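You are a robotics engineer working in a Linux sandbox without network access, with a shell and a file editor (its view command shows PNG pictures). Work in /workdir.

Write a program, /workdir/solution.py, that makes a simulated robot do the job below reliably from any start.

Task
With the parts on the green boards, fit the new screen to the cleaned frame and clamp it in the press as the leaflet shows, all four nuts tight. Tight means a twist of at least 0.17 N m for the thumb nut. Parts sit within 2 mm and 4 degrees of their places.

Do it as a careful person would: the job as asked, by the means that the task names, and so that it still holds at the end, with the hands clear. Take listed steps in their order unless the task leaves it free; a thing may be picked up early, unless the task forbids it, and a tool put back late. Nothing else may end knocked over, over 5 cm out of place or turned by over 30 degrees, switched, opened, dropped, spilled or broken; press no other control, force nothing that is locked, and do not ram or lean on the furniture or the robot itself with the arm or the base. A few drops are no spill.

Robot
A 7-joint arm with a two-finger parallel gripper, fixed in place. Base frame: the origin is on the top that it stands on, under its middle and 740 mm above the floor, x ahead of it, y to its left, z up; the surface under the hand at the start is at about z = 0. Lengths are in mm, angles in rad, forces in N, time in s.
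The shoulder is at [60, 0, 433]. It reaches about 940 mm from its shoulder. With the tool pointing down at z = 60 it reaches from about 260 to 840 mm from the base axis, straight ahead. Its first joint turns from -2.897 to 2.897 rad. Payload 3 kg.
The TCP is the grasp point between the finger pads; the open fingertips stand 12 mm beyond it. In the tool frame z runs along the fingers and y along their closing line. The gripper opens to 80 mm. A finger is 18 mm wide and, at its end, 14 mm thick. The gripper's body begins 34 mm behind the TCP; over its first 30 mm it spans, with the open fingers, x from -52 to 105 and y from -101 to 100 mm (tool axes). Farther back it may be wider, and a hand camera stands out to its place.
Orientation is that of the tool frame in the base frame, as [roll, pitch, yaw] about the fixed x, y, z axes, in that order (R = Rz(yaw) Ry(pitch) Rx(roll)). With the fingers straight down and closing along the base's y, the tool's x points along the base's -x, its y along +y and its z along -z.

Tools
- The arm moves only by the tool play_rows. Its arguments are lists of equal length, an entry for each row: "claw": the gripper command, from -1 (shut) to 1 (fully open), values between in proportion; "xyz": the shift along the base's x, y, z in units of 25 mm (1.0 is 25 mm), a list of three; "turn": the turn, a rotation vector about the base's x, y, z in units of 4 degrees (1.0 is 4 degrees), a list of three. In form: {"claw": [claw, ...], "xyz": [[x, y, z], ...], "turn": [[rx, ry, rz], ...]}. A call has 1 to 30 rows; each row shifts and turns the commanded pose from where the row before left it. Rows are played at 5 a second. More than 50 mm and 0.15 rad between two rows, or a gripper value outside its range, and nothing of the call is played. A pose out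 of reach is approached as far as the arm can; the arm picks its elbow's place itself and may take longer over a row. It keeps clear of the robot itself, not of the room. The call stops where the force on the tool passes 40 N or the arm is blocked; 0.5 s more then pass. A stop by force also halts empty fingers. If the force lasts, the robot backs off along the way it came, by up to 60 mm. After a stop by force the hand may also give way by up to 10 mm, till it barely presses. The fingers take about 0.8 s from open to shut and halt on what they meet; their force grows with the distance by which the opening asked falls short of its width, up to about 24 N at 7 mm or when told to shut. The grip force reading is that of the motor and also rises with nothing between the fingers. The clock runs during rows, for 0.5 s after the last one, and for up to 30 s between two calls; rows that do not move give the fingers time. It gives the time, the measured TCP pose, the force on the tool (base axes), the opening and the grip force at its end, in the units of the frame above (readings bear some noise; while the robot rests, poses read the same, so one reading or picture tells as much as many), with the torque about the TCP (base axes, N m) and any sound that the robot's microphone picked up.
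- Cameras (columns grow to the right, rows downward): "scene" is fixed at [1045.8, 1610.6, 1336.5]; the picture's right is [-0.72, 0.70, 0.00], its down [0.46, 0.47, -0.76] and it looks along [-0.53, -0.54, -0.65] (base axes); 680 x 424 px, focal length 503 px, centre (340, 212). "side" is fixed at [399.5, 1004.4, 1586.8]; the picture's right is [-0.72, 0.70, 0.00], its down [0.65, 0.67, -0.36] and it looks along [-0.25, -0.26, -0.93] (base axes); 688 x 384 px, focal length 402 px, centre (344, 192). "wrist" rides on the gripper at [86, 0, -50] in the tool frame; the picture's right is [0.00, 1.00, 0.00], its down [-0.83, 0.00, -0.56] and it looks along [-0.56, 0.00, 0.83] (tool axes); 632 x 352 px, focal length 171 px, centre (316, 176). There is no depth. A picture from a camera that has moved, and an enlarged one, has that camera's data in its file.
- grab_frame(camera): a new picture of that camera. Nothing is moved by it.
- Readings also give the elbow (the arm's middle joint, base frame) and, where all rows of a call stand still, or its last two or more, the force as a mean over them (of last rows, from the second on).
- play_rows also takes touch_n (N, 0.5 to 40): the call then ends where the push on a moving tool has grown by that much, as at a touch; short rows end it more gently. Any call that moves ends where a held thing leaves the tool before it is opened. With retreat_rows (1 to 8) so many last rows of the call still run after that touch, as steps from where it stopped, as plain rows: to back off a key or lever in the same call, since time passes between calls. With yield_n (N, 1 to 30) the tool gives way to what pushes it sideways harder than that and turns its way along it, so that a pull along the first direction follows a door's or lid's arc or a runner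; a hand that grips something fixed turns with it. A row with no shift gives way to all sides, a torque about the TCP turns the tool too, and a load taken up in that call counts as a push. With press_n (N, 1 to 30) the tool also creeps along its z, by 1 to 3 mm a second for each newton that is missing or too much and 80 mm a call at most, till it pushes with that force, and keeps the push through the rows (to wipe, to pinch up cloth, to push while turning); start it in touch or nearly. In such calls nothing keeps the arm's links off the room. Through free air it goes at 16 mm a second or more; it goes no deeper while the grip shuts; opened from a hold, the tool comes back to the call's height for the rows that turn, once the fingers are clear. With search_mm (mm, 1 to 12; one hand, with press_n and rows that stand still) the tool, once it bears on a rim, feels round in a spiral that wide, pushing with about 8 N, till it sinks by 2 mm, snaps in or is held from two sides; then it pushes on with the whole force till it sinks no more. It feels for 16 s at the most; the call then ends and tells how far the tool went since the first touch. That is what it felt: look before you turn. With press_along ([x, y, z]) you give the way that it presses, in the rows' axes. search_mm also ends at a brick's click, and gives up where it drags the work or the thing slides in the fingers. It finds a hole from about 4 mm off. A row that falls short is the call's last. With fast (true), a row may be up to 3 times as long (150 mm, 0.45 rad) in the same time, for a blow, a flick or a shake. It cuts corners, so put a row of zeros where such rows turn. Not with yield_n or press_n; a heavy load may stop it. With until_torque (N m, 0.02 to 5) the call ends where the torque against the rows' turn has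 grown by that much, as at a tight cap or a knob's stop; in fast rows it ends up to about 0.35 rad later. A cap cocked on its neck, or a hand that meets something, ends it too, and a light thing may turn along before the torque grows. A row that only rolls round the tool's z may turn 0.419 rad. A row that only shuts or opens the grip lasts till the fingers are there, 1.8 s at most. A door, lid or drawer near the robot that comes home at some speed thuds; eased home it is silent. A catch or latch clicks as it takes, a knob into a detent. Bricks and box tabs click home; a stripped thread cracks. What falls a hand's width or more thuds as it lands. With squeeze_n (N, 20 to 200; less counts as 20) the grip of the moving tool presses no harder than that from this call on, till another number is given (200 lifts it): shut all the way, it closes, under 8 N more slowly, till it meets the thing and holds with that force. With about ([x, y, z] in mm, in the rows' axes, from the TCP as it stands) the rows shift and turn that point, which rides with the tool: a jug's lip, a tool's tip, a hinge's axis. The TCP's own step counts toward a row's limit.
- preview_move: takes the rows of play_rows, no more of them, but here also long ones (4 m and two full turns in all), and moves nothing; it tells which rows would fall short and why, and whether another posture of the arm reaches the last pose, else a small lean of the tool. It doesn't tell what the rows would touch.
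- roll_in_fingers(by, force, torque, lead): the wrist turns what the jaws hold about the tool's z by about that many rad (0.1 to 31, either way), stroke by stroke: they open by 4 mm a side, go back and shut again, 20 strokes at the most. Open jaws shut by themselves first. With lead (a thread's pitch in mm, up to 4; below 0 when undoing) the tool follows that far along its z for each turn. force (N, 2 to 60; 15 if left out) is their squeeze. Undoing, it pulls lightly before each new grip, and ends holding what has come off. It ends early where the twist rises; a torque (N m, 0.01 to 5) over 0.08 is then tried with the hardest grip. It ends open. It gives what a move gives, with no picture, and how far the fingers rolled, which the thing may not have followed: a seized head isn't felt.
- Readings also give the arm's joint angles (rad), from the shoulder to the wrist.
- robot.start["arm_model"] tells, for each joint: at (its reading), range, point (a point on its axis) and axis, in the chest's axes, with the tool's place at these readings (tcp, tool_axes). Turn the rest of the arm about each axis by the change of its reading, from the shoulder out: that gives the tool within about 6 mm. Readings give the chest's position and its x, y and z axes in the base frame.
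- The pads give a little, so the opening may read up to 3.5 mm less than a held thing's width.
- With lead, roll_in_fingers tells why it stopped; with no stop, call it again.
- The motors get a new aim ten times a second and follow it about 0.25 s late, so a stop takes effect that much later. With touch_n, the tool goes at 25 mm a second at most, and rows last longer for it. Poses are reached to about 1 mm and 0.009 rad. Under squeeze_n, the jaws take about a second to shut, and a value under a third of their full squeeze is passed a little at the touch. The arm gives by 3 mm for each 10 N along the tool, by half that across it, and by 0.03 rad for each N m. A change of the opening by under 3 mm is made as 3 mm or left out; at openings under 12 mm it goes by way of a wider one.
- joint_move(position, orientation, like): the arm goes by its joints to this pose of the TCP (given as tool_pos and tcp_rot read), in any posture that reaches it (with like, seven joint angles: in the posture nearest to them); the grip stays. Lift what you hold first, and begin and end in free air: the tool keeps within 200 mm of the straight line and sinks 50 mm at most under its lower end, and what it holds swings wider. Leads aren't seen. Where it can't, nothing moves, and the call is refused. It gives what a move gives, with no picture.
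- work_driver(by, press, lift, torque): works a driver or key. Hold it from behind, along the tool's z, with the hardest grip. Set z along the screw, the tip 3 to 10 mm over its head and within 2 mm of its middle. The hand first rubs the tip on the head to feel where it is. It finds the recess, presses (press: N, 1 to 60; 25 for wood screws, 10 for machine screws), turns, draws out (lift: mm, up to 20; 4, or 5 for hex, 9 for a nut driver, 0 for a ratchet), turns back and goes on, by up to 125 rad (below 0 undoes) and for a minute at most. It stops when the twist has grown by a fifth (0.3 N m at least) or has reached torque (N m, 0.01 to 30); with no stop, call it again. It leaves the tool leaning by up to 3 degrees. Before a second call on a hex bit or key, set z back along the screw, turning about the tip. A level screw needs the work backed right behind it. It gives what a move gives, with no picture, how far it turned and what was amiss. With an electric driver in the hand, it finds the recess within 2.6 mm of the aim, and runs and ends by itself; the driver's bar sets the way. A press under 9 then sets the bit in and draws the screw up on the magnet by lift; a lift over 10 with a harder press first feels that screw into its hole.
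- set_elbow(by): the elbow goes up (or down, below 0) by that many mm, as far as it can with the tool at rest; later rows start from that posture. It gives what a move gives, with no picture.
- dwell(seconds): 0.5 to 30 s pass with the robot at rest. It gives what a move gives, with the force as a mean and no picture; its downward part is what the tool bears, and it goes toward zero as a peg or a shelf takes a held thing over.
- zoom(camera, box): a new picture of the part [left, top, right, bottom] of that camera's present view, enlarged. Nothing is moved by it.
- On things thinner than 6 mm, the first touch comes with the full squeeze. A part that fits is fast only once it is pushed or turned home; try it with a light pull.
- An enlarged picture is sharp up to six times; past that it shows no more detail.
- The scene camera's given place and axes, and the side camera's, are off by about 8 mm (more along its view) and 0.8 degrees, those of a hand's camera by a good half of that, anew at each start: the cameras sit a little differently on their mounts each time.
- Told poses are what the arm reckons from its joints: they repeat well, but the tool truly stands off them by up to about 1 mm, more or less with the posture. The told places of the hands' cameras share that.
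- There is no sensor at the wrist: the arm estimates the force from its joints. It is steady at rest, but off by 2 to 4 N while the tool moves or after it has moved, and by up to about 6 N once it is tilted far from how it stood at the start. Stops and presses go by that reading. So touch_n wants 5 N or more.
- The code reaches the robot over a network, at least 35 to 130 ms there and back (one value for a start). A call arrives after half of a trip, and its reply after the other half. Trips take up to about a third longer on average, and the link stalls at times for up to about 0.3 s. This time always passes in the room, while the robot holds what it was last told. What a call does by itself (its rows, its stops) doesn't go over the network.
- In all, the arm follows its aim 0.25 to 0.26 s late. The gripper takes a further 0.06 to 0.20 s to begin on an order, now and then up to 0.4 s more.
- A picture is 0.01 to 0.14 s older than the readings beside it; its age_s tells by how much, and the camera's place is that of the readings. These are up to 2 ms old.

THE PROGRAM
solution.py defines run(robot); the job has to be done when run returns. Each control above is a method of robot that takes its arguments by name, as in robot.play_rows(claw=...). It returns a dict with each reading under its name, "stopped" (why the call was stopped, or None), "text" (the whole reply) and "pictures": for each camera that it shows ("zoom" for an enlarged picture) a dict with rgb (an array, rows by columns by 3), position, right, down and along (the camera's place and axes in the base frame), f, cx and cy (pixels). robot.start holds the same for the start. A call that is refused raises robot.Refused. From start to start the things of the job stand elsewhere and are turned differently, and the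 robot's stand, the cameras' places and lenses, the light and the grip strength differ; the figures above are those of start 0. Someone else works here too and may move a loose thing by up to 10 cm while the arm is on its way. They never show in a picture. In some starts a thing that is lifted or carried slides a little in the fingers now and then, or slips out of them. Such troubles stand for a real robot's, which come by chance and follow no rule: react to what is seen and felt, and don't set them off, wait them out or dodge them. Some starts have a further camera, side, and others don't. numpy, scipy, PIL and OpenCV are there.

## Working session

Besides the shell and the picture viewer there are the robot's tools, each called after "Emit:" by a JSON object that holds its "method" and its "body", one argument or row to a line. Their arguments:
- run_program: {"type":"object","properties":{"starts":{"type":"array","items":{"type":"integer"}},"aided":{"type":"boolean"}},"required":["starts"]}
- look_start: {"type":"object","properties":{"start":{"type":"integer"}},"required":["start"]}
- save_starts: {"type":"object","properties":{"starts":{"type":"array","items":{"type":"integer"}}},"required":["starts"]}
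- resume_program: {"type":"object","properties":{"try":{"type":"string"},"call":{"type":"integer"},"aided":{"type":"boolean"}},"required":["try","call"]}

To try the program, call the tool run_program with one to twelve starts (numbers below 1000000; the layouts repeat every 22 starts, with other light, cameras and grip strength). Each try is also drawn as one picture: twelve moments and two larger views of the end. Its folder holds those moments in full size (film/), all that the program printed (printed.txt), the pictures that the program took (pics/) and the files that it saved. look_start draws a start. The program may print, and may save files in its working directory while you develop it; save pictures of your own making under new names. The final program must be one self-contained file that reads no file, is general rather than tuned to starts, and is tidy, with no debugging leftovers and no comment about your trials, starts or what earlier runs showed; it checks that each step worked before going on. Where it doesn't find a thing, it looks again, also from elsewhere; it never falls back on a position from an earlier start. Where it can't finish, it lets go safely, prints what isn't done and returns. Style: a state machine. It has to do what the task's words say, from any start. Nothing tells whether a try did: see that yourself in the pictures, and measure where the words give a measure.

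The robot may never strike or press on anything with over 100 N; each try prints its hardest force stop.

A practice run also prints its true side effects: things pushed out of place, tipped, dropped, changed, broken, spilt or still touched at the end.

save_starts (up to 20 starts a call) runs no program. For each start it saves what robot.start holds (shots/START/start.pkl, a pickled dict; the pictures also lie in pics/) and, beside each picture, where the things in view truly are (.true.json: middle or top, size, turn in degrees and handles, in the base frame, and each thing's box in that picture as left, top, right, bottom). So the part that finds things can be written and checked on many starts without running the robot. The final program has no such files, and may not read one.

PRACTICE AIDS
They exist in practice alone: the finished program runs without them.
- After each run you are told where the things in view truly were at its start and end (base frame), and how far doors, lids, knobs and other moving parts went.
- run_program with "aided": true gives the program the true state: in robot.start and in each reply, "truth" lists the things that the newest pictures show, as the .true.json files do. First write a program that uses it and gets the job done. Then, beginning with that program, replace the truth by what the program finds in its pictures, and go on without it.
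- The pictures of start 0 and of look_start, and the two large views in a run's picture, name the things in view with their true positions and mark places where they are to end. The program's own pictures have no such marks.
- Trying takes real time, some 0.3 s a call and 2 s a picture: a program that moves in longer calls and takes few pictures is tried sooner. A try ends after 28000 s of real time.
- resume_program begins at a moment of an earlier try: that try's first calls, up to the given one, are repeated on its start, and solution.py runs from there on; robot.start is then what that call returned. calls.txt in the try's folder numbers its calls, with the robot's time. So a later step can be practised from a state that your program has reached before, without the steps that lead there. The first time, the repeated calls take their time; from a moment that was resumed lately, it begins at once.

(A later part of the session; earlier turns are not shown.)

Emit:
{"method": "run_program", "body": {
  "starts": [68,69,71,56,79,80,81,85,20,43,30,61],
  "aided": true
}}

```text
start 68: the program ran to its end; ended at 2596 s after 1271 calls; force stops 0; side effects: none; picture: runs/049_start68/film.png
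truly, at the start (base frame, mm): cleaned phone frame middle [215.0, 680.0, 17.0], turned -93.0 degrees; selfie camera middle [190.0, 216.0, 15.0], turned -90.0 degrees; earpiece middle [190.0, 166.0, 15.0], turned -90.0 degrees; fingerprint reader middle [331.0, 22.0, 7.0], turned 2.0 degrees; replacement screen middle [293.0, 676.0, 15.0], turned -93.0 degrees; pressure pad middle [380.0, 220.0, 17.0], turned 0.0 degrees; press plate middle [347.0, 728.0, 30.0], turned -53.0 degrees; end stop middle [374.0, 429.0, 9.0], turned 52.0 degrees; end stop middle [312.0, 127.0, 14.0], turned 79.0 degrees; stop sleeve middle [199.0, 310.0, 8.0], turned 19.0 degrees; stop sleeve middle [207.0, 79.0, 13.0], turned 64.0 degrees; stop sleeve middle [403.0, 362.0, 8.0], turned -135.0 degrees; stop sleeve middle [418.0, 316.0, 8.0], turned -116.0 degrees; thumb nut middle [405.0, 541.0, 8.0], turned -21.0 degrees; thumb nut middle [521.0, 126.0, 8.0], turned -90.0 degrees; thumb nut middle [182.0, 366.0, 8.0], turned 55.0 degrees
truly, at the end (base frame, mm): cleaned phone frame middle [295.0, 405.0, 16.0], turned -90.0 degrees; replacement screen middle [295.0, 405.0, 20.0], turned -90.0 degrees; pressure pad middle [295.0, 405.0, 24.0], turned 90.0 degrees; press plate middle [294.0, 405.0, 43.0], turned 90.0 degrees; end stop middle [295.0, 328.0, 14.0], turned 90.0 degrees; end stop middle [295.0, 482.0, 13.0], turned 90.0 degrees; stop sleeve middle [336.0, 456.0, 20.0], turned -160.0 degrees; stop sleeve middle [254.0, 457.0, 20.0], turned 50.0 degrees; stop sleeve middle [255.0, 353.0, 20.0], turned 46.0 degrees; thumb nut middle [336.0, 353.0, 43.0], turned 33.0 degrees; thumb nut middle [336.0, 457.0, 43.0], turned -32.0 degrees; thumb nut middle [254.0, 457.0, 43.0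], turned -89.0 degrees; thumb nut middle [254.0, 353.0, 43.0], turned -162.0 degrees; leaflet middle [579.0, 425.0, 133.0], turned -90.0 degrees; narrow green parts board middle [315.0, 675.0, 7.0], turned -93.0 degrees; wide green parts board middle [308.0, 167.0, 7.0], turned -90.0 degrees
265 Trouble: the fingers didn't get down beside the fingerprint reader
438 Trouble: the selfie camera isn't where it was
953 Trouble: the thumb nut isn't where it was
1270 The screen is fitted and clamped.
peak 218 calls 1271 cpu 837 t 2595.9

start 69: the program ran to its end; ended at 2390 s after 1174 calls; force stops 1, the hardest at 40 N; side effects: none; picture: runs/049_start69/film.png
truly, at the start (base frame, mm): cleaned phone frame middle [111.0, 723.0, 17.0], turned -76.0 degrees; replacement screen middle [187.0, 742.0, 14.0], turned -76.0 degrees; pressure pad middle [382.0, 325.0, 17.0], turned 0.0 degrees; press plate middle [261.0, 795.0, 29.0], turned -126.0 degrees; end stop middle [402.0, 208.0, 14.0], turned 35.0 degrees; end stop middle [315.0, 202.0, 14.0], turned 25.0 degrees; stop sleeve middle [205.0, 460.0, 8.0], turned -59.0 degrees; thumb nut middle [411.0, 463.0, 8.0], turned 109.0 degrees; thumb nut middle [140.0, 533.0, 8.0], turned -88.0 degrees; thumb nut middle [555.0, 264.0, 8.0], turned -153.0 degrees; thumb nut middle [379.0, 406.0, 8.0], turned -129.0 degrees
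truly, at the end (base frame, mm): cleaned phone frame middle [295.0, 506.0, 16.0], turned -90.0 degrees; replacement screen middle [296.0, 506.0, 20.0], turned -90.0 degrees; pressure pad middle [295.0, 505.0, 24.0], turned 90.0 degrees; press plate middle [295.0, 505.0, 43.0], turned -90.0 degrees; end stop middle [295.0, 428.0, 14.0], turned 90.0 degrees; end stop middle [295.0, 582.0, 14.0], turned 90.0 degrees; stop sleeve middle [254.0, 453.0, 20.0], turned 155.0 degrees; stop sleeve middle [336.0, 557.0, 20.0], turned -11.0 degrees; stop sleeve middle [254.0, 558.0, 20.0], turned 83.0 degrees; thumb nut middle [254.0, 557.0, 43.0], turned 169.0 degrees; thumb nut middle [336.0, 453.0, 43.0], turned 120.0 degrees; thumb nut middle [336.0, 557.0, 43.0], turned 139.0 degrees; thumb nut middle [254.0, 453.0, 43.0], turned -69.0 degrees; leaflet middle [579.0, 525.0, 133.0], turned -90.0 degrees; narrow green parts board middle [208.0, 747.0, 7.0], turned -76.0 degrees; wide green parts board middle [310.0, 273.0, 7.0], turned -90.0 degrees
602 Trouble: the sleeve isn't where it was
1173 The screen is fitted and clamped.
peak 221 calls 1174 cpu 763 t 2389.8

start 71: the program ran to its end; ended at 1139 s after 638 calls; force stops 0; side effects: none; picture: runs/049_start71/film.png
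truly, at the start (base frame, mm): cleaned phone frame middle [628.0, 414.0, 17.0], turned -147.0 degrees; selfie camera middle [293.0, 93.0, 15.0], turned -135.0 degrees; earpiece middle [258.0, 57.0, 15.0], turned -135.0 degrees; replacement screen middle [670.0, 348.0, 14.0], turned -147.0 degrees; pressure pad middle [429.0, -40.0, 17.0], turned -45.0 degrees; press plate middle [707.0, 312.0, 30.0], turned -172.0 degrees; end stop middle [364.0, 153.0, 9.0], turned 46.0 degrees; end stop middle [400.0, -107.0, 14.0], turned 50.0 degrees; stop sleeve middle [592.0, 59.0, 8.0], turned 108.0 degrees; stop sleeve middle [303.0, -36.0, 13.0], turned -152.0 degrees; stop sleeve middle [361.0, -54.0, 13.0], turned 92.0 degrees; stop sleeve middle [504.0, 40.0, 8.0], turned 105.0 degrees; thumb nut middle [214.0, 284.0, 8.0], turned 83.0 degrees; thumb nut middle [201.0, -17.0, 13.0], turned 42.0 degrees; thumb nut middle [348.0, 255.0, 8.0], turned 90.0 degrees; thumb nut middle [281.0, 199.0, 8.0], turned -43.0 degrees
truly, at the end (base frame, mm): cleaned phone frame middle [495.0, 148.0, 16.0], turned -135.0 degrees; replacement screen middle [495.0, 149.0, 20.0], turned -135.0 degrees; pressure pad middle [429.0, -40.0, 17.0], turned -45.0 degrees; press plate middle [445.0, 358.0, 16.0], turned 105.0 degrees; end stop middle [441.0, 94.0, 14.0], turned 45.0 degrees; end stop middle [549.0, 202.0, 14.0], turned -135.0 degrees; stop sleeve middle [592.0, 59.0, 8.0], turned 108.0 degrees; stop sleeve middle [504.0, 40.0, 8.0], turned 105.0 degrees; thumb nut middle [214.0, 284.0, 8.0], turned 83.0 degrees; thumb nut middle [348.0, 255.0, 8.0], turned 90.0 degrees; thumb nut middle [281.0, 199.0, 8.0], turned -43.0 degrees; wide green parts board middle [342.0, -26.0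, 7.0], turned -135.0 degrees; narrow green parts board middle [682.0, 330.0, 7.0], turned -147.0 degrees; leaflet middle [710.0, -38.0, 133.0], turned -135.0 degrees; board cover plate middle [245.0, -165.0, 14.0], turned -135.0 degrees; small blue parts board middle [209.0, -159.0, 7.0], turned -135.0 degrees
517 Trouble: the part has left the fingers
519 Trouble: a move was stopped in row 1: the held thing left the tool; the commanded pose is now the measured one
609 Trouble: there is no way to take hold of the screen
616 Trouble: there is no way to take hold of the screen
630 Trouble: there is no way to take hold of the screen
637 Trouble: there is no way to take hold of the screen
637 Not done: the screen, the pad, the sleeve, the sleeve, the sleeve, the sleeve, the plate, the thumb nut, the thumb nut, the thumb nut, the thumb nut, the last tightening of the nuts
peak 241 calls 638 cpu 645 t 1138.6

start 56: the program ran to its end; ended at 2556 s after 1237 calls; force stops 1, the hardest at 40 N; side effects: none; picture: runs/049_start56/film.png
truly, at the start (base frame, mm): cleaned phone frame middle [684.0, 544.0, 17.0], turned -144.0 degrees; earpiece middle [329.0, 199.0, 15.0], turned -135.0 degrees; fingerprint reader middle [433.0, 81.0, 7.0], turned -124.0 degrees; replacement screen middle [730.0, 481.0, 14.0], turned -144.0 degrees; pressure pad middle [500.0, 101.0, 17.0], turned -45.0 degrees; press plate middle [782.0, 454.0, 30.0], turned -29.0 degrees; end stop middle [438.0, 196.0, 14.0], turned 46.0 degrees; end stop middle [568.0, -23.0, 9.0], turned 166.0 degrees; stop sleeve middle [475.0, 369.0, 8.0], turned -140.0 degrees; stop sleeve middle [599.0, 135.0, 8.0], turned 79.0 degrees; stop sleeve middle [208.0, 300.0, 8.0],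 turned 87.0 degrees; stop sleeve middle [410.0, 301.0, 8.0], turned -56.0 degrees; thumb nut middle [390.0, 418.0, 8.0], turned -73.0 degrees; thumb nut middle [532.0, 401.0, 8.0], turned -97.0 degrees; thumb nut middle [621.0, 176.0, 8.0], turned -59.0 degrees; thumb nut middle [343.0, 87.0, 13.0], turned 91.0 degrees
truly, at the end (base frame, mm): cleaned phone frame middle [566.0, 291.0, 16.0], turned -135.0 degrees; replacement screen middle [567.0, 291.0, 20.0], turned -135.0 degrees; pressure pad middle [565.0, 290.0, 24.0], turned -135.0 degrees; press plate middle [565.0, 291.0, 43.0], turned 45.0 degrees; end stop middle [511.0, 235.0, 14.0], turned 45.0 degrees; end stop middle [620.0, 345.0, 14.0], turned 45.0 degrees; stop sleeve middle [499.0, 282.0, 20.0], turned -45.0 degrees; stop sleeve middle [632.0, 298.0, 20.0], turned -115.0 degrees; stop sleeve middle [574.0, 356.0, 20.0], turned -24.0 degrees; thumb nut middle [558.0, 224.0, 43.0], turned -72.0 degrees; thumb nut middle [573.0, 356.0, 43.0], turned -88.0 degrees; thumb nut middle [500.0, 282.0, 43.0], turned -55.0 degrees; thumb nut middle [631.0, 298.0, 43.0], turned 90.0 degrees; leaflet middle [791.0, 125.0, 133.0], turned -135.0 degrees; narrow green parts board middle [743.0, 463.0, 7.0], turned -144.0 degrees; wide green parts board middle [412.0, 115.0, 7.0], turned -135.0 degrees
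152 Trouble: the end stop isn't where it was
689 Trouble: the part has left the fingers
1236 The screen is fitted and clamped.
peak 225 calls 1237 cpu 953 t 2556.2

start 79: the program ran to its end; ended at 1262 s after 664 calls; force stops 0; side effects: none; picture: runs/049_start79/film.png
truly, at the start (base frame, mm): cleaned phone frame middle [110.0, 774.0, 17.0], turned -61.0 degrees; replacement screen middle [178.0, 812.0, 14.0], turned -61.0 degrees; pressure pad middle [382.0, 425.0, 17.0], turned 0.0 degrees; press plate middle [217.0, 807.0, 30.0], turned 106.0 degrees; end stop middle [252.0, 358.0, 14.0], turned -128.0 degrees; end stop middle [215.0, 582.0, 9.0], turned -124.0 degrees; thumb nut middle [175.0, 466.0, 13.0], turned 77.0 degrees; thumb nut middle [100.0, 571.0, 8.0], turned 36.0 degrees; thumb nut middle [131.0, 330.0, 8.0], turned 128.0 degrees
truly, at the end (base frame, mm): cleaned phone frame middle [294.0, 604.0, 17.0], turned -88.0 degrees; fingerprint reader middle [193.0, 636.0, 2.0], turned 103.0 degrees; replacement screen middle [178.0, 812.0, 14.0], turned -61.0 degrees; pressure pad middle [382.0, 425.0, 17.0], turned 0.0 degrees; press plate middle [-17.0, 615.0, 16.0], turned 91.0 degrees; end stop middle [288.0, 682.0, 21.0], turned -91.0 degrees; end stop middle [254.0, 484.0, 7.0], turned -94.0 degrees; stop sleeve middle [408.0, 590.0, 8.0], turned 104.0 degrees; thumb nut middle [175.0, 466.0, 13.0], turned 77.0 degrees; thumb nut middle [100.0, 571.0, 8.0], turned 36.0 degrees; thumb nut middle [131.0, 330.0, 8.0], turned 128.0 degrees; wide green parts board middle [310.0, 373.0, 7.0], turned -90.0 degrees; narrow green parts board middle [198.0, 823.0, 7.0], turned -61.0 degrees; leaflet middle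 [569.0, 614.0, 133.0], turned -92.0 degrees; board cover plate middle [340.0, 207.0, 14.0], turned -90.0 degrees; small blue parts board middle [310.0, 185.0, 7.0], turned -90.0 degrees
154 Trouble: the end stop isn't seated
265 Trouble: something is in the way
314 Trouble: something is in the way
361 Trouble: something is in the way
412 Trouble: something is in the way
462 Trouble: something is in the way
512 Trouble: something is in the way
558 Trouble: something is in the way
609 Trouble: something is in the way
660 Trouble: something is in the way
660 Not done: the frame, the fingerprint reader, the earpiece, the selfie camera, the screen, the pad, the sleeve, the sleeve, the sleeve, the sleeve, the plate, the thumb nut, the thumb nut, the thumb nut, the thumb nut, the last tightening of the nuts
peak 258 calls 664 cpu 845 t 1262.2

start 80: the program ran to its end; ended at 2327 s after 1121 calls; force stops 1, the hardest at 40 N; side effects: none; picture: runs/049_start80/film.png
truly, at the start (base frame, mm): cleaned phone frame middle [588.0, 602.0, 17.0], turned -128.0 degrees; replacement screen middle [650.0, 555.0, 14.0], turned -128.0 degrees; pressure pad middle [488.0, 109.0, 17.0], turned -47.0 degrees; press plate middle [726.0, 538.0, 30.0], turned -54.0 degrees; end stop middle [470.0, 307.0, 9.0], turned -10.0 degrees; end stop middle [362.0, 54.0, 14.0], turned -66.0 degrees; stop sleeve middle [675.0, 306.0, 8.0], turned -44.0 degrees; stop sleeve middle [369.0, 212.0, 13.0], turned 124.0 degrees; thumb nut middle [408.0, 104.0, 13.0], turned 112.0 degrees; thumb nut middle [440.0, 7.0, 13.0], turned -57.0 degrees; thumb nut middle [375.0, 355.0, 8.0], turned 49.0 degrees; thumb nut middle [704.0, 261.0, 8.0], turned 33.0 degrees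; wide green parts board middle [401.0, 126.0, 7.0], turned -137.0 degrees; leaflet middle [746.0, 71.0, 133.0], turned -134.0 degrees; green main board middle [272.0, 32.0, 15.0], turned -135.0 degrees; board cover plate middle [316.0, -23.0, 14.0], turned -135.0 degrees
truly, at the end (base frame, mm): cleaned phone frame middle [565.0, 289.0, 16.0], turned -135.0 degrees; replacement screen middle [565.0, 289.0, 20.0], turned -135.0 degrees; pressure pad middle [564.0, 288.0, 24.0], turned 45.0 degrees; press plate middle [565.0, 291.0, 43.0], turned -135.0 degrees; end stop middle [511.0, 236.0, 14.0], turned 45.0 degrees; end stop middle [620.0, 344.0, 14.0], turned 45.0 degrees; stop sleeve middle [499.0, 282.0, 20.0], turned -44.0 degrees; stop sleeve middle [574.0, 356.0, 20.0], turned 97.0 degrees; stop sleeve middle [631.0, 297.0, 20.0], turned 121.0 degrees; thumb nut middle [558.0, 224.0, 43.0], turned -84.0 degrees; thumb nut middle [631.0, 298.0, 43.0], turned -52.0 degrees; thumb nut middle [500.0, 282.0, 43.0], turned -140.0 degrees; thumb nut middle [573.0, 356.0, 43.0], turned 36.0 degrees; leaflet middle [746.0, 71.0, 133.0], turned -134.0 degrees; narrow green parts board middle [667.0, 541.0, 7.0], turned -128.0 degrees; wide green parts board middle [401.0, 126.0, 7.0], turned -137.0 degrees
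1120 The screen is fitted and clamped.
peak 212 calls 1121 cpu 632 t 2327.1

start 81: the program ran to its end; ended at 2597 s after 1238 calls; force stops 0; side effects: none; picture: runs/049_start81/film.png
truly, at the start (base frame, mm): cleaned phone frame middle [698.0, 416.0, 17.0], turned -143.0 degrees; selfie camera middle [364.0, 93.0, 15.0], turned -135.0 degrees; earpiece middle [329.0, 57.0, 15.0], turned -135.0 degrees; fingerprint reader middle [416.0, -98.0, 7.0], turned -28.0 degrees; replacement screen middle [745.0, 354.0, 14.0], turned -143.0 degrees; pressure pad middle [500.0, -40.0, 17.0], turned -45.0 degrees; press plate middle [514.0, 244.0, 23.0], turned 12.0 degrees; end stop middle [449.0, -88.0, 16.0], turned -135.0 degrees; end stop middle [598.0, 2.0, 9.0], turned 106.0 degrees; stop sleeve middle [678.0, 134.0, 8.0], turned 175.0 degrees; stop sleeve middle [311.0, 168.0, 8.0], turned -88.0 degrees; stop sleeve middle [341.0, -51.0, 13.0], turned -158.0 degrees; thumb nut middle [472.0, -160.0, 13.0], turned 61.0 degrees; thumb nut middle [319.0, 22.0, 13.0], turned 45.0 degrees; thumb nut middle [687.0, 74.0, 8.0], turned -84.0 degrees; thumb nut middle [351.0, 223.0, 8.0], turned -89.0 degrees
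truly, at the end (base frame, mm): cleaned phone frame middle [566.0, 149.0, 16.0], turned -135.0 degrees; replacement screen middle [566.0, 149.0, 20.0], turned -135.0 degrees; pressure pad middle [566.0, 149.0, 24.0], turned 45.0 degrees; press plate middle [565.0, 149.0, 43.0], turned 45.0 degrees; end stop middle [620.0, 203.0, 14.0], turned -135.0 degrees; end stop middle [511.0, 94.0, 14.0], turned -135.0 degrees; stop sleeve middle [632.0, 156.0, 20.0], turned -33.0 degrees; stop sleeve middle [499.0, 141.0, 20.0], turned 72.0 degrees; stop sleeve middle [573.0, 215.0, 20.0], turned -54.0 degrees; thumb nut middle [500.0, 141.0, 43.0], turned 65.0 degrees; thumb nut middle [631.0, 156.0, 43.0], turned 52.0 degrees; thumb nut middle [558.0, 83.0, 43.0], turned 78.0 degrees; thumb nut middle [573.0, 214.0, 43.0], turned -92.0 degrees; leaflet middle [762.0, -49.0, 133.0], turned -136.0 degrees; narrow green parts board middle [758.0, 336.0, 7.0], turned -143.0 degrees; wide green parts board middle [412.0, -26.0, 7.0], turned -135.0 degrees
248 Trouble: the frame isn't seated
318 Trouble: the fingerprint reader isn't where it was
1237 The screen is fitted and clamped.
peak 230 calls 1238 cpu 817 t 2597.4

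start 85: the program ran to its end; ended at 2299 s after 1067 calls; force stops 0; side effects: none; picture: runs/049_start85/film.png
truly, at the start (base frame, mm): cleaned phone frame middle [485.0, -686.0, 17.0], turned 133.0 degrees; replacement screen middle [428.0, -740.0, 14.0], turned 133.0 degrees; pressure pad middle [30.0, -500.0, 17.0], turned -135.0 degrees; press plate middle [391.0, -780.0, 30.0], turned -9.0 degrees; end stop middle [193.0, -253.0, 9.0], turned 67.0 degrees; end stop middle [129.0, -402.0, 14.0], turned -33.0 degrees; stop sleeve middle [235.0, -453.0, 8.0], turned 96.0 degrees; stop sleeve middle [254.0, -481.0, 8.0], turned 45.0 degrees; stop sleeve middle [165.0, -416.0, 13.0], turned 177.0 degrees; thumb nut middle [-99.0, -566.0, 8.0], turned 49.0 degrees; thumb nut middle [381.0, -287.0, 8.0], turned 150.0 degrees; thumb nut middle [126.0, -599.0, 8.0], turned -150.0 degrees; thumb nut middle [158.0, -477.0, 8.0], turned 85.0 degrees; wide green parts board middle [45.0, -412.0, 7.0], turned 135.0 degrees; camera glass middle [-163.0, -354.0, 15.0], turned 135.0 degrees; board cover plate middle [-94.0, -316.0, 14.0], turned 135.0 degrees
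truly, at the end (base frame, mm): cleaned phone frame middle [214.0, -561.0, 16.0], turned 135.0 degrees; selfie camera middle [163.0, -364.0, 15.0], turned 135.0 degrees; earpiece middle [128.0, -329.0, 15.0], turned 135.0 degrees; fingerprint reader middle [94.0, -202.0, 2.0], turned 50.0 degrees; replacement screen middle [428.0, -740.0, 14.0], turned 133.0 degrees; pressure pad middle [30.0, -500.0, 17.0], turned -135.0 degrees; press plate middle [483.0, -458.0, 16.0], turned -45.0 degrees; end stop middle [158.0, -508.0, 21.0], turned -45.0 degrees; end stop middle [273.0, -620.0, 14.0], turned 136.0 degrees; stop sleeve middle [235.0, -453.0, 8.0], turned 96.0 degrees; stop sleeve middle [416.0, -539.0, 8.0], turned -64.0 degrees; stop sleeve middle [254.0, -481.0, 8.0], turned 45.0 degrees; stop sleeve middle [165.0, -416.0, 13.0], turned 177.0 degrees; thumb nut middle [-99.0, -566.0, 8.0], turned 49.0 degrees; thumb nut middle [381.0, -287.0, 8.0], turned 150.0 degrees; thumb nut middle [126.0, -599.0, 8.0], turned -150.0 degrees
82 Trouble: the plate isn't where it was
129 Trouble: the end stop isn't where it was
197 Trouble: the end stop doesn't go into its place
244 Trouble: the end stop has turned in the fingers
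248 Trouble: the part has left the fingers
329 Trouble: the end stop isn't where it was
344 Trouble: the end stop isn't where it was
424 Trouble: the end stop doesn't go into its place
478 Trouble: the end stop isn't where it was
491 Trouble: the end stop isn't where it was
510 Trouble: the fingers didn't shut on the end stop
587 Trouble: the end stop isn't seated
674 Trouble: the frame isn't where it was
686 Trouble: the frame isn't where it was
698 Trouble: the frame isn't where it was
710 Trouble: the frame isn't where it was
727 Trouble: the part has left the fingers
840 Trouble: the fingerprint reader isn't where it was
857 Trouble: the fingerprint reader isn't where it was
873 Trouble: the fingerprint reader isn't where it was
890 Trouble: the fingerprint reader isn't where it was
907 Trouble: the fingerprint reader isn't where it was
940 Trouble: the fingers didn't shut on the fingerprint reader
954 Trouble: the fingerprint reader isn't where it was
972 Trouble: the fingerprint reader isn't where it was
990 Trouble: the fingerprint reader isn't where it was
1007 Trouble: the fingerprint reader isn't where it was
1023 Trouble: the fingerprint reader isn't where it was
1040 Trouble: the fingerprint reader isn't where it was
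1055 Trouble: the fingerprint reader isn't where it was
    return None not in ways and self.arm.can_follow(sum(ways[:count], []))
                                ~~~~~~~~~~~~~~~~~~~^^^^^^^^^^^^^^^^^^^^^^^
  File "solution.py", line 1098, in can_follow
    reply = self.robot.preview_move(claw=[self.claw] * len(rows), xyz=(rows[:, :3] / 25).tolist(),
                                    turn=(np.degrees(rows[:, 3:]) / 4).tolist())
  File "solution.py", line 2505, in call
    if s.n > CAP or time.process_time() > CPUCAP: raise RuntimeError('dev cap')
                                                  ^^^^^^^^^^^^^^^^^^^^^^^^^^^^^
RuntimeError: dev cap

peak 239 calls 1067 cpu 1417 t 2298.7

start 20: the program ran to its end; ended at 2349 s after 1108 calls; force stops 0; side effects: none; picture: runs/049_start20/film.png
truly, at the start (base frame, mm): cleaned phone frame middle [675.0, 430.0, 17.0], turned -137.0 degrees; replacement screen middle [730.0, 373.0, 23.0], turned -136.0 degrees; pressure pad middle [488.0, 26.0, 17.0], turned -46.0 degrees; press plate middle [815.0, 379.0, 26.0], turned 122.0 degrees; end stop middle [412.0, 3.0, 14.0], turned -140.0 degrees; end stop middle [598.0, 150.0, 9.0], turned -62.0 degrees; stop sleeve middle [435.0, 339.0, 8.0], turned -80.0 degrees; stop sleeve middle [315.0, 223.0, 8.0], turned 23.0 degrees; stop sleeve middle [269.0, 68.0, 13.0], turned 138.0 degrees; thumb nut middle [685.0, 152.0, 8.0], turned -123.0 degrees; thumb nut middle [558.0, 76.0, 8.0], turned -132.0 degrees; thumb nut middle [618.0, 54.0, 8.0], turned 94.0 degrees; thumb nut middle [551.0, 351.0, 8.0], turned 73.0 degrees
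truly, at the end (base frame, mm): cleaned phone frame middle [566.0, 220.0, 16.0], turned -135.0 degrees; replacement screen middle [567.0, 220.0, 20.0], turned -135.0 degrees; pressure pad middle [567.0, 220.0, 24.0], turned 46.0 degrees; press plate middle [566.0, 219.0, 43.0], turned 45.0 degrees; end stop middle [620.0, 274.0, 14.0], turned 45.0 degrees; end stop middle [512.0, 165.0, 14.0], turned -134.0 degrees; stop sleeve middle [631.0, 227.0, 20.0], turned -42.0 degrees; stop sleeve middle [573.0, 285.0, 20.0], turned 143.0 degrees; stop sleeve middle [500.0, 212.0, 20.0], turned -117.0 degrees; thumb nut middle [500.0, 212.0, 43.0], turned -115.0 degrees; thumb nut middle [558.0, 154.0, 43.0], turned -116.0 degrees; thumb nut middle [631.0, 227.0, 43.0], turned 149.0 degrees; thumb nut middle [573.0, 285.0, 43.0], turned -120.0 degrees; narrow green parts board middle [744.0, 357.0, 7.0], turned -137.0 degrees; leaflet middle [780.0, 33.0, 133.0], turned -135.0 degrees; wide green parts board middle [401.0, 41.0, 7.0], turned -136.0 degrees
1107 The screen is fitted and clamped.
peak 215 calls 1108 cpu 666 t 2348.7

start 43: the program ran to its end; ended at 2247 s after 1101 calls; force stops 0; side effects: none; picture: runs/049_start43/film.png
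truly, at the start (base frame, mm): cleaned phone frame middle [659.0, 486.0, 17.0], turned -119.0 degrees; selfie camera middle [399.0, 199.0, 15.0], turned -135.0 degrees; earpiece middle [364.0, 163.0, 15.0], turned -135.0 degrees; replacement screen middle [727.0, 449.0, 14.0], turned -119.0 degrees; pressure pad middle [535.0, 66.0, 17.0], turned -45.0 degrees; press plate middle [777.0, 343.0, 27.0], turned 18.0 degrees; end stop middle [643.0, 96.0, 9.0], turned 41.0 degrees; end stop middle [501.0, -71.0, 11.0], turned -154.0 degrees; stop sleeve middle [533.0, 382.0, 8.0], turned 147.0 degrees; stop sleeve middle [655.0, 196.0, 8.0], turned 90.0 degrees; stop sleeve middle [518.0, 302.0, 8.0], turned -38.0 degrees; stop sleeve middle [500.0, 339.0, 8.0], turned -58.0 degrees; thumb nut middle [600.0, 131.0, 8.0], turned -124.0 degrees; thumb nut middle [375.0, 330.0, 8.0], turned 52.0 degrees; thumb nut middle [700.0, 180.0, 8.0], turned 128.0 degrees; thumb nut middle [483.0, 271.0, 8.0], turned -79.0 degrees
truly, at the end (base frame, mm): cleaned phone frame middle [602.0, 255.0, 16.0], turned -135.0 degrees; replacement screen middle [602.0, 256.0, 20.0], turned -135.0 degrees; pressure pad middle [600.0, 254.0, 24.0], turned 45.0 degrees; press plate middle [600.0, 255.0, 43.0], turned 45.0 degrees; end stop middle [547.0, 201.0, 14.0], turned -135.0 degrees; end stop middle [655.0, 309.0, 14.0], turned -135.0 degrees; stop sleeve middle [667.0, 262.0, 20.0], turned -137.0 degrees; stop sleeve middle [609.0, 321.0, 20.0], turned 120.0 degrees; stop sleeve middle [535.0, 247.0, 20.0], turned -10.0 degrees; thumb nut middle [609.0, 320.0, 43.0], turned -105.0 degrees; thumb nut middle [535.0, 247.0, 43.0], turned -116.0 degrees; thumb nut middle [593.0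, 189.0, 43.0], turned 154.0 degrees; thumb nut middle [667.0, 262.0, 43.0], turned -49.0 degrees; narrow green parts board middle [747.0, 438.0, 7.0], turned -119.0 degrees; leaflet middle [806.0, 59.0, 133.0], turned -135.0 degrees; wide green parts board middle [448.0, 80.0, 7.0], turned -135.0 degrees
1100 The screen is fitted and clamped.
peak 219 calls 1101 cpu 593 t 2247.4

start 30: the program ran to its end; ended at 2503 s after 1269 calls; force stops 0; side effects: none; picture: runs/049_start30/film.png
truly, at the start (base frame, mm): cleaned phone frame middle [223.0, 739.0, 17.0], turned -92.0 degrees; selfie camera middle [192.0, 323.0, 15.0], turned -90.0 degrees; earpiece middle [192.0, 273.0, 15.0], turned -90.0 degrees; fingerprint reader middle [383.0, 96.0, 7.0], turned -158.0 degrees; replacement screen middle [300.0, 737.0, 14.0], turned -92.0 degrees; pressure pad middle [382.0, 325.0, 17.0], turned 0.0 degrees; press plate middle [381.0, 780.0, 29.0], turned -148.0 degrees; end stop middle [212.0, 420.0, 9.0], turned -50.0 degrees; end stop middle [317.0, 248.0, 14.0], turned -77.0 degrees; stop sleeve middle [269.0, 610.0, 7.0], turned 74.0 degrees; thumb nut middle [216.0, 534.0, 8.0], turned 146.0 degrees; thumb nut middle [394.0, 527.0, 8.0], turned -141.0 degrees; thumb nut middle [402.0, 450.0, 8.0], turned 110.0 degrees; wide green parts board middle [310.0, 273.0, 7.0], turned -90.0 degrees; leaflet middle [579.0, 525.0, 133.0], turned -90.0 degrees; board cover plate middle [308.0, 85.0, 14.0], turned -88.0 degrees
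truly, at the end (base frame, mm): cleaned phone frame middle [295.0, 508.0, 16.0], turned -90.0 degrees; replacement screen middle [295.0, 508.0, 20.0], turned -90.0 degrees; pressure pad middle [295.0, 506.0, 24.0], turned -91.0 degrees; press plate middle [295.0, 505.0, 43.0], turned 90.0 degrees; end stop middle [296.0, 586.0, 21.0], turned -90.0 degrees; end stop middle [295.0, 428.0, 14.0], turned -90.0 degrees; stop sleeve middle [337.0, 557.0, 20.0], turned -41.0 degrees; stop sleeve middle [254.0, 453.0, 20.0], turned -145.0 degrees; stop sleeve middle [254.0, 557.0, 20.0], turned 157.0 degrees; thumb nut middle [336.0, 453.0, 43.0], turned -171.0 degrees; thumb nut middle [254.0, 557.0, 43.0], turned -101.0 degrees; thumb nut middle [254.0, 453.0, 43.0], turned 147.0 degrees; thumb nut middle [336.0, 557.0, 43.0], turned -56.0 degrees; narrow green parts board middle [322.0, 736.0, 7.0], turned -92.0 degrees; leaflet middle [579.0, 525.0, 133.0], turned -90.0 degrees; wide green parts board middle [310.0, 273.0, 7.0], turned -90.0 degrees
125 Trouble: the part has left the fingers
375 Trouble: a move fell short
1268 The screen is fitted and clamped.
peak 223 calls 1269 cpu 812 t 2502.9

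start 61: the program ran to its end; ended at 2859 s after 1392 calls; force stops 0; side effects: none; picture: runs/049_start61/film.png
truly, at the start (base frame, mm): cleaned phone frame middle [130.0, 732.0, 17.0], turned -79.0 degrees; replacement screen middle [206.0, 748.0, 14.0], turned -79.0 degrees; pressure pad middle [391.0, 321.0, 17.0], turned 0.0 degrees; press plate middle [291.0, 803.0, 29.0], turned 112.0 degrees; end stop middle [259.0, 250.0, 14.0], turned 33.0 degrees; end stop middle [445.0, 209.0, 14.0], turned -174.0 degrees; stop sleeve middle [137.0, 524.0, 8.0], turned 129.0 degrees; stop sleeve middle [81.0, 364.0, 8.0], turned 134.0 degrees; thumb nut middle [126.0, 297.0, 8.0], turned -46.0 degrees; thumb nut middle [144.0, 441.0, 8.0], turned -23.0 degrees; thumb nut middle [423.0, 540.0, 8.0], turned -56.0 degrees; thumb nut middle [400.0, 446.0, 8.0], turned -136.0 degrees
truly, at the end (base frame, mm): cleaned phone frame middle [295.0, 505.0, 16.0], turned -90.0 degrees; replacement screen middle [295.0, 505.0, 20.0], turned -90.0 degrees; pressure pad middle [295.0, 505.0, 24.0], turned 89.0 degrees; press plate middle [295.0, 505.0, 43.0], turned 90.0 degrees; end stop middle [295.0, 581.0, 14.0], turned -89.0 degrees; end stop middle [295.0, 428.0, 14.0], turned -90.0 degrees; stop sleeve middle [337.0, 557.0, 20.0], turned 25.0 degrees; stop sleeve middle [254.0, 452.0, 20.0], turned -168.0 degrees; stop sleeve middle [254.0, 557.0, 20.0], turned -116.0 degrees; thumb nut middle [254.0, 453.0, 43.0], turned 53.0 degrees; thumb nut middle [336.0, 557.0, 43.0], turned -174.0 degrees; thumb nut middle [336.0, 453.0, 43.0], turned 5.0 degrees; thumb nut middle [254.0, 557.0, 43.0], turned -99.0 degrees; leaflet middle [579.0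, 525.0, 133.0], turned -90.0 degrees; narrow green parts board middle [228.0, 752.0, 7.0], turned -79.0 degrees; wide green parts board middle [318.0, 269.0, 7.0], turned -90.0 degrees
109 Trouble: the end stop isn't where it was
276 Trouble: the part has left the fingers
698 Trouble: the part has left the fingers
1391 The screen is fitted and clamped.
peak 252 calls 1392 cpu 1133 t 2859.2
```

```bash
cd /workdir; ./S 049_start30 100 200 | cut -c1-165; echo; ./S 049_start79 105 265 | cut -c1-165
```

```text
 104 L4   around [380.8 779.7  29.2] 5
 104 L4   STEP 0 end stop 
 104 L4   leads end stop [1.33, 1.29, 0.53, 0.39, 0.39, 0.37, 0.35]
 111 L4   examine end stop [213.6 420.7   8.5] -> [211.8 420.2   9.3] tilt 0 belief 0.87 T[,0.2,-0.2,-0.3] t0 y0
 111 L5   plan end stop cost 0.0 w 16 gap 4 [ 0.0  0.0 13.5] lean 0 0
 116 L5     pre [ 0.0 -0.3  0.1] belief 0.73 T[,0.2,,0.1,-0.3] t0 y0
 121 L6     at [-0.2 -0.6 -0.2] [-0.1  0.4 -0.1]
 122 L6     shut 14.7 [ 0.0 -0.6 -0.5] [0.1 0.6 0.1]
 125 L6     STOP play_rows stopped in row 13: the held thing left the tool; the commanded pose is now the measured one
 125 L6   >> Trouble: the part has left the fingers
 125 L6     in state insert
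 145 L7   around [260.1 426.9   0.0] 9
 145 L7   leads end stop [1.29, 1.15, 1.1, 0.52, 0.51, 0.53, 0.43]
 152 L7   examine end stop [319.6 247.7  10.7] -> [316.9 247.9  14.0] tilt 0 belief 0.87 T[0.1,0.1,0.0] t0 y0
 152 L8   plan end stop cost 0.1 w 50 gap 4 [-0.0  0.0 13.5] lean 0 0
 157 L8     pre [ 0.5  0.5 -0.1] belief 0.56 T[-0.4,-0.3,,0.0] t0 y0
 159 L9     at [0.1 0.3 0.3] [2.6 1.6 1.3]
 160 L9     shut 49.0 [0.1 0.1 0.3] [2.0 1.9 0.2]
 165 L9     slide [ 0.1 -0.0  0.5  0.3  1.2 -0.4] [91 46 92]
 165 L9     hand [-0.1  0.0 -0.1 -0.3  0.5  0.2] share 0.58 T[-0.5,-0.1,,0.0] t0 y0
 169 L10    above [-0.1  0.1  8.4 -0.0  0.1  0.1] least 0.0
 171 L10    down False [ 0.2  0.0 -0.1 -0.1  0.1  0.1] [0.0 1.6 3.2]
 183 L10  check end stop [-0.2  0.1  0.0 -0.1 -0.3  0.2] belief 0.86 T[-0.2,-0.1,-0.0] t0 y0
 183 L11  STEP 1 end stop 
 183 L11  leads end stop [1.15, 0.53, 0.52, 0.51, 0.43, 0.39, 0.39]
 190 L11  examine end stop [221.8 403.1   8.5] -> [223.4 402.0   1.8] tilt 0 belief 0.81 T[-0.4,-0.0,,7.2] t180 y0
 190 L12  plan end stop cost 6.3 w 50 gap 2 [-1.9  0.0 17.2] lean 8 8
 195 L12    pre [ 0.0 -0.0 -0.0] belief 0.25 T[-0.4,,0.0,,7.2] t180 y0

 111 L5   examine end stop [210.1 587.0  17.5] -> [213.9 584.3  11.2] tilt 0 belief 0.80 T[,1.1,-2.3,-2.2] t0 y0
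 111 L6   plan end stop cost 2.4 w 16 gap 4 [ 0.0  6.5 13.5] lean 0 0
 116 L6     pre [-0.4  1.3 -0.1] belief 0.24 T[,1.5,-3.7,-2.2] t0 y0
 119 L7     at [-0.4 -0.2  0.1] [ 0.3 -0.7  1.1]
 120 L7     shut 14.8 [-0.4 -0.2  0.1] [ 0.3 -0.6  1.1]
 125 L7     slide [-3.4 -0.1 -0.8  0.1 -1.1  0.0] [11 73 41]
 125 L7     hand [ 1.7 -0.1  3.1 -0.0 -1.1 -0.1] share 0.64 T[-1.4,-1.6,,0.6] t1 y0
 133 L8     above [ 0.2  0.1  8.5  0.1  0.1 -0.1] least 0.0
 134 L8     down False [-0.2 -0.2 -0.6  0.1 -0.3  0.3] [0.4 0.0 0.6]
 147 L8   check end stop [ 1.9 -1.3  1.0 -0.3  0.4  0.0] belief 0.66 T[-0.8,-0.7,,0.0] t0 y0
 154 L9   check end stop [ 1.3 -1.6  0.7  0.0 -0.3  0.3] belief 0.72 T[-0.8,-0.7,,0.0] t0 y0
 154 L10  >> Trouble: the end stop isn't seated
 154 L10    in state check
 161 L10  examine end stop [283.8 528.7  21.0] -> [285.4 529.8  21.8] tilt 0 belief 0.85 T[-2.4,-1.8,-0.8] t0 y0
 161 L11  plan end stop cost 0.1 w 50 gap 4 [-0.0  0.0 13.5] lean 0 0
 166 L11    pre [-0.5 -0.3 -0.0] belief 0.61 T[-1.8,-1.5,-0.8] t0 y0
 169 L12    at [ 0.3 -0.1 -0.2] [-0.9 -1.7 -0.2]
 170 L12    shut 49.0 [ 0.3 -0.1 -0.2] [-0.8 -1.7  0.0]
 175 L12    slide [-0.0 -0.1  0.0 -0.2  1.8  0.2] [109  79  55]
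 175 L12    hand [-0.0 -0.1  0.0  0.1  1.5 -0.1] share 0.65 T[-1.3,-1.2,-1.1] t0 y0
 178 L13    above [-0.1  0.4  8.8 -0.3 -0.1  0.1] least 0.0
 180 L13    down True [-0.5  0.1  1.1  0.2 -0.1 -0.0] [ 0.8 -1.9  1.3]
 192 L13  check end stop [ 0.2  0.3  0.9  0.1 -0.9  0.0] belief 0.71 T[-0.8,-0.7,,0.0] t0 y0
 192 L14  STEP 1 end stop 
 192 L14  leads end stop [1.29, 0.56, 0.41, 0.37, 0.36, 0.33, 0.32]
 199 L14  examine end stop [248.1 363.3  15.2] -> [254.2 359.2  13.1] tilt 0 belief 0.77 T[-2.2,-1.2,,0.9] t0 y0
 199 L15  plan end stop cost 1.6 w 16 gap 4 [ 0.0  2.0 13.5] lean 0 0
 204 L15    pre [ 0.9  0.7 -0.1] belief 0.66 T[-3.0,-2.0,,0.9] t0 y0
 206 L16    at [-0.4 -0.2  0.0] [ 1.5 -1.0  0.0]
 207 L16    shut 15.2 [-0.4 -0.2  0.1] [ 1.5 -0.6  0.4]
 212 L16    slide [-0.1 -0.1  1.2 -0.1  0.4  0.1] [88 88 32]
 212 L16    hand [ 0.1 -0.0  0.0 -0.0 -0.2  0.1] share 0.64 T[,0.1,-0.9,,0.2] t0 y0
 219 L17    above [ 0.1 -0.0  8.8 -0.1  0.2  0.1] least 0.0
 220 L17    down False [ 0.8 -0.8 -0.2  0.0 -0.3  0.1] [ 1.1 -1.6  2.1]
 234 L17  check end stop [ 1.4 -2.1  1.5 -0.6 -0.2  0.2] belief 0.63 T[,1.2,-0.4,,0.0] t0 y0
 241 L18  check end stop [ 1.1 -0.0  0.8  0.5 -0.5  0.5] belief 0.69 T[,1.2,-0.4,,0.0] t0 y0
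 241 L19  STEP 2 frame 
 241 L19  leads frame [0.67, 0.58, 0.48, 0.42, 0.37, 0.34, 0.3]
 248 L19  examine frame [102.8 777.8  20.9] -> [109.6 774.9  19.1] tilt 0 belief 0.75 T[,0.4,-0.9,-2.1] t0 y-179
 248 L20  plan frame cost 3.4 w 60 gap 4 [10.0  0.0 11.4] lean 0 0
 249 L20    cannot visit
 249 L20  plan frame cost 6.8 w 60 gap 4 [ 8.5  0.0 11.1] lean 8 8
 254 L20    pre [-0.1  0.1  0.0] belief 0.75 T[,0.6,-1.0,-2.0] t0 y-179
 259 L21    at [ 0.4  0.6 -0.0] [ 1.2 -0.6  0.4]
 260 L21    shut 59.3 [0.6 0.6 0.2] [ 0.3 -1.0 -0.3]
 265 L21  >> Trouble: something is in the way
 265 L21    in state insert
```

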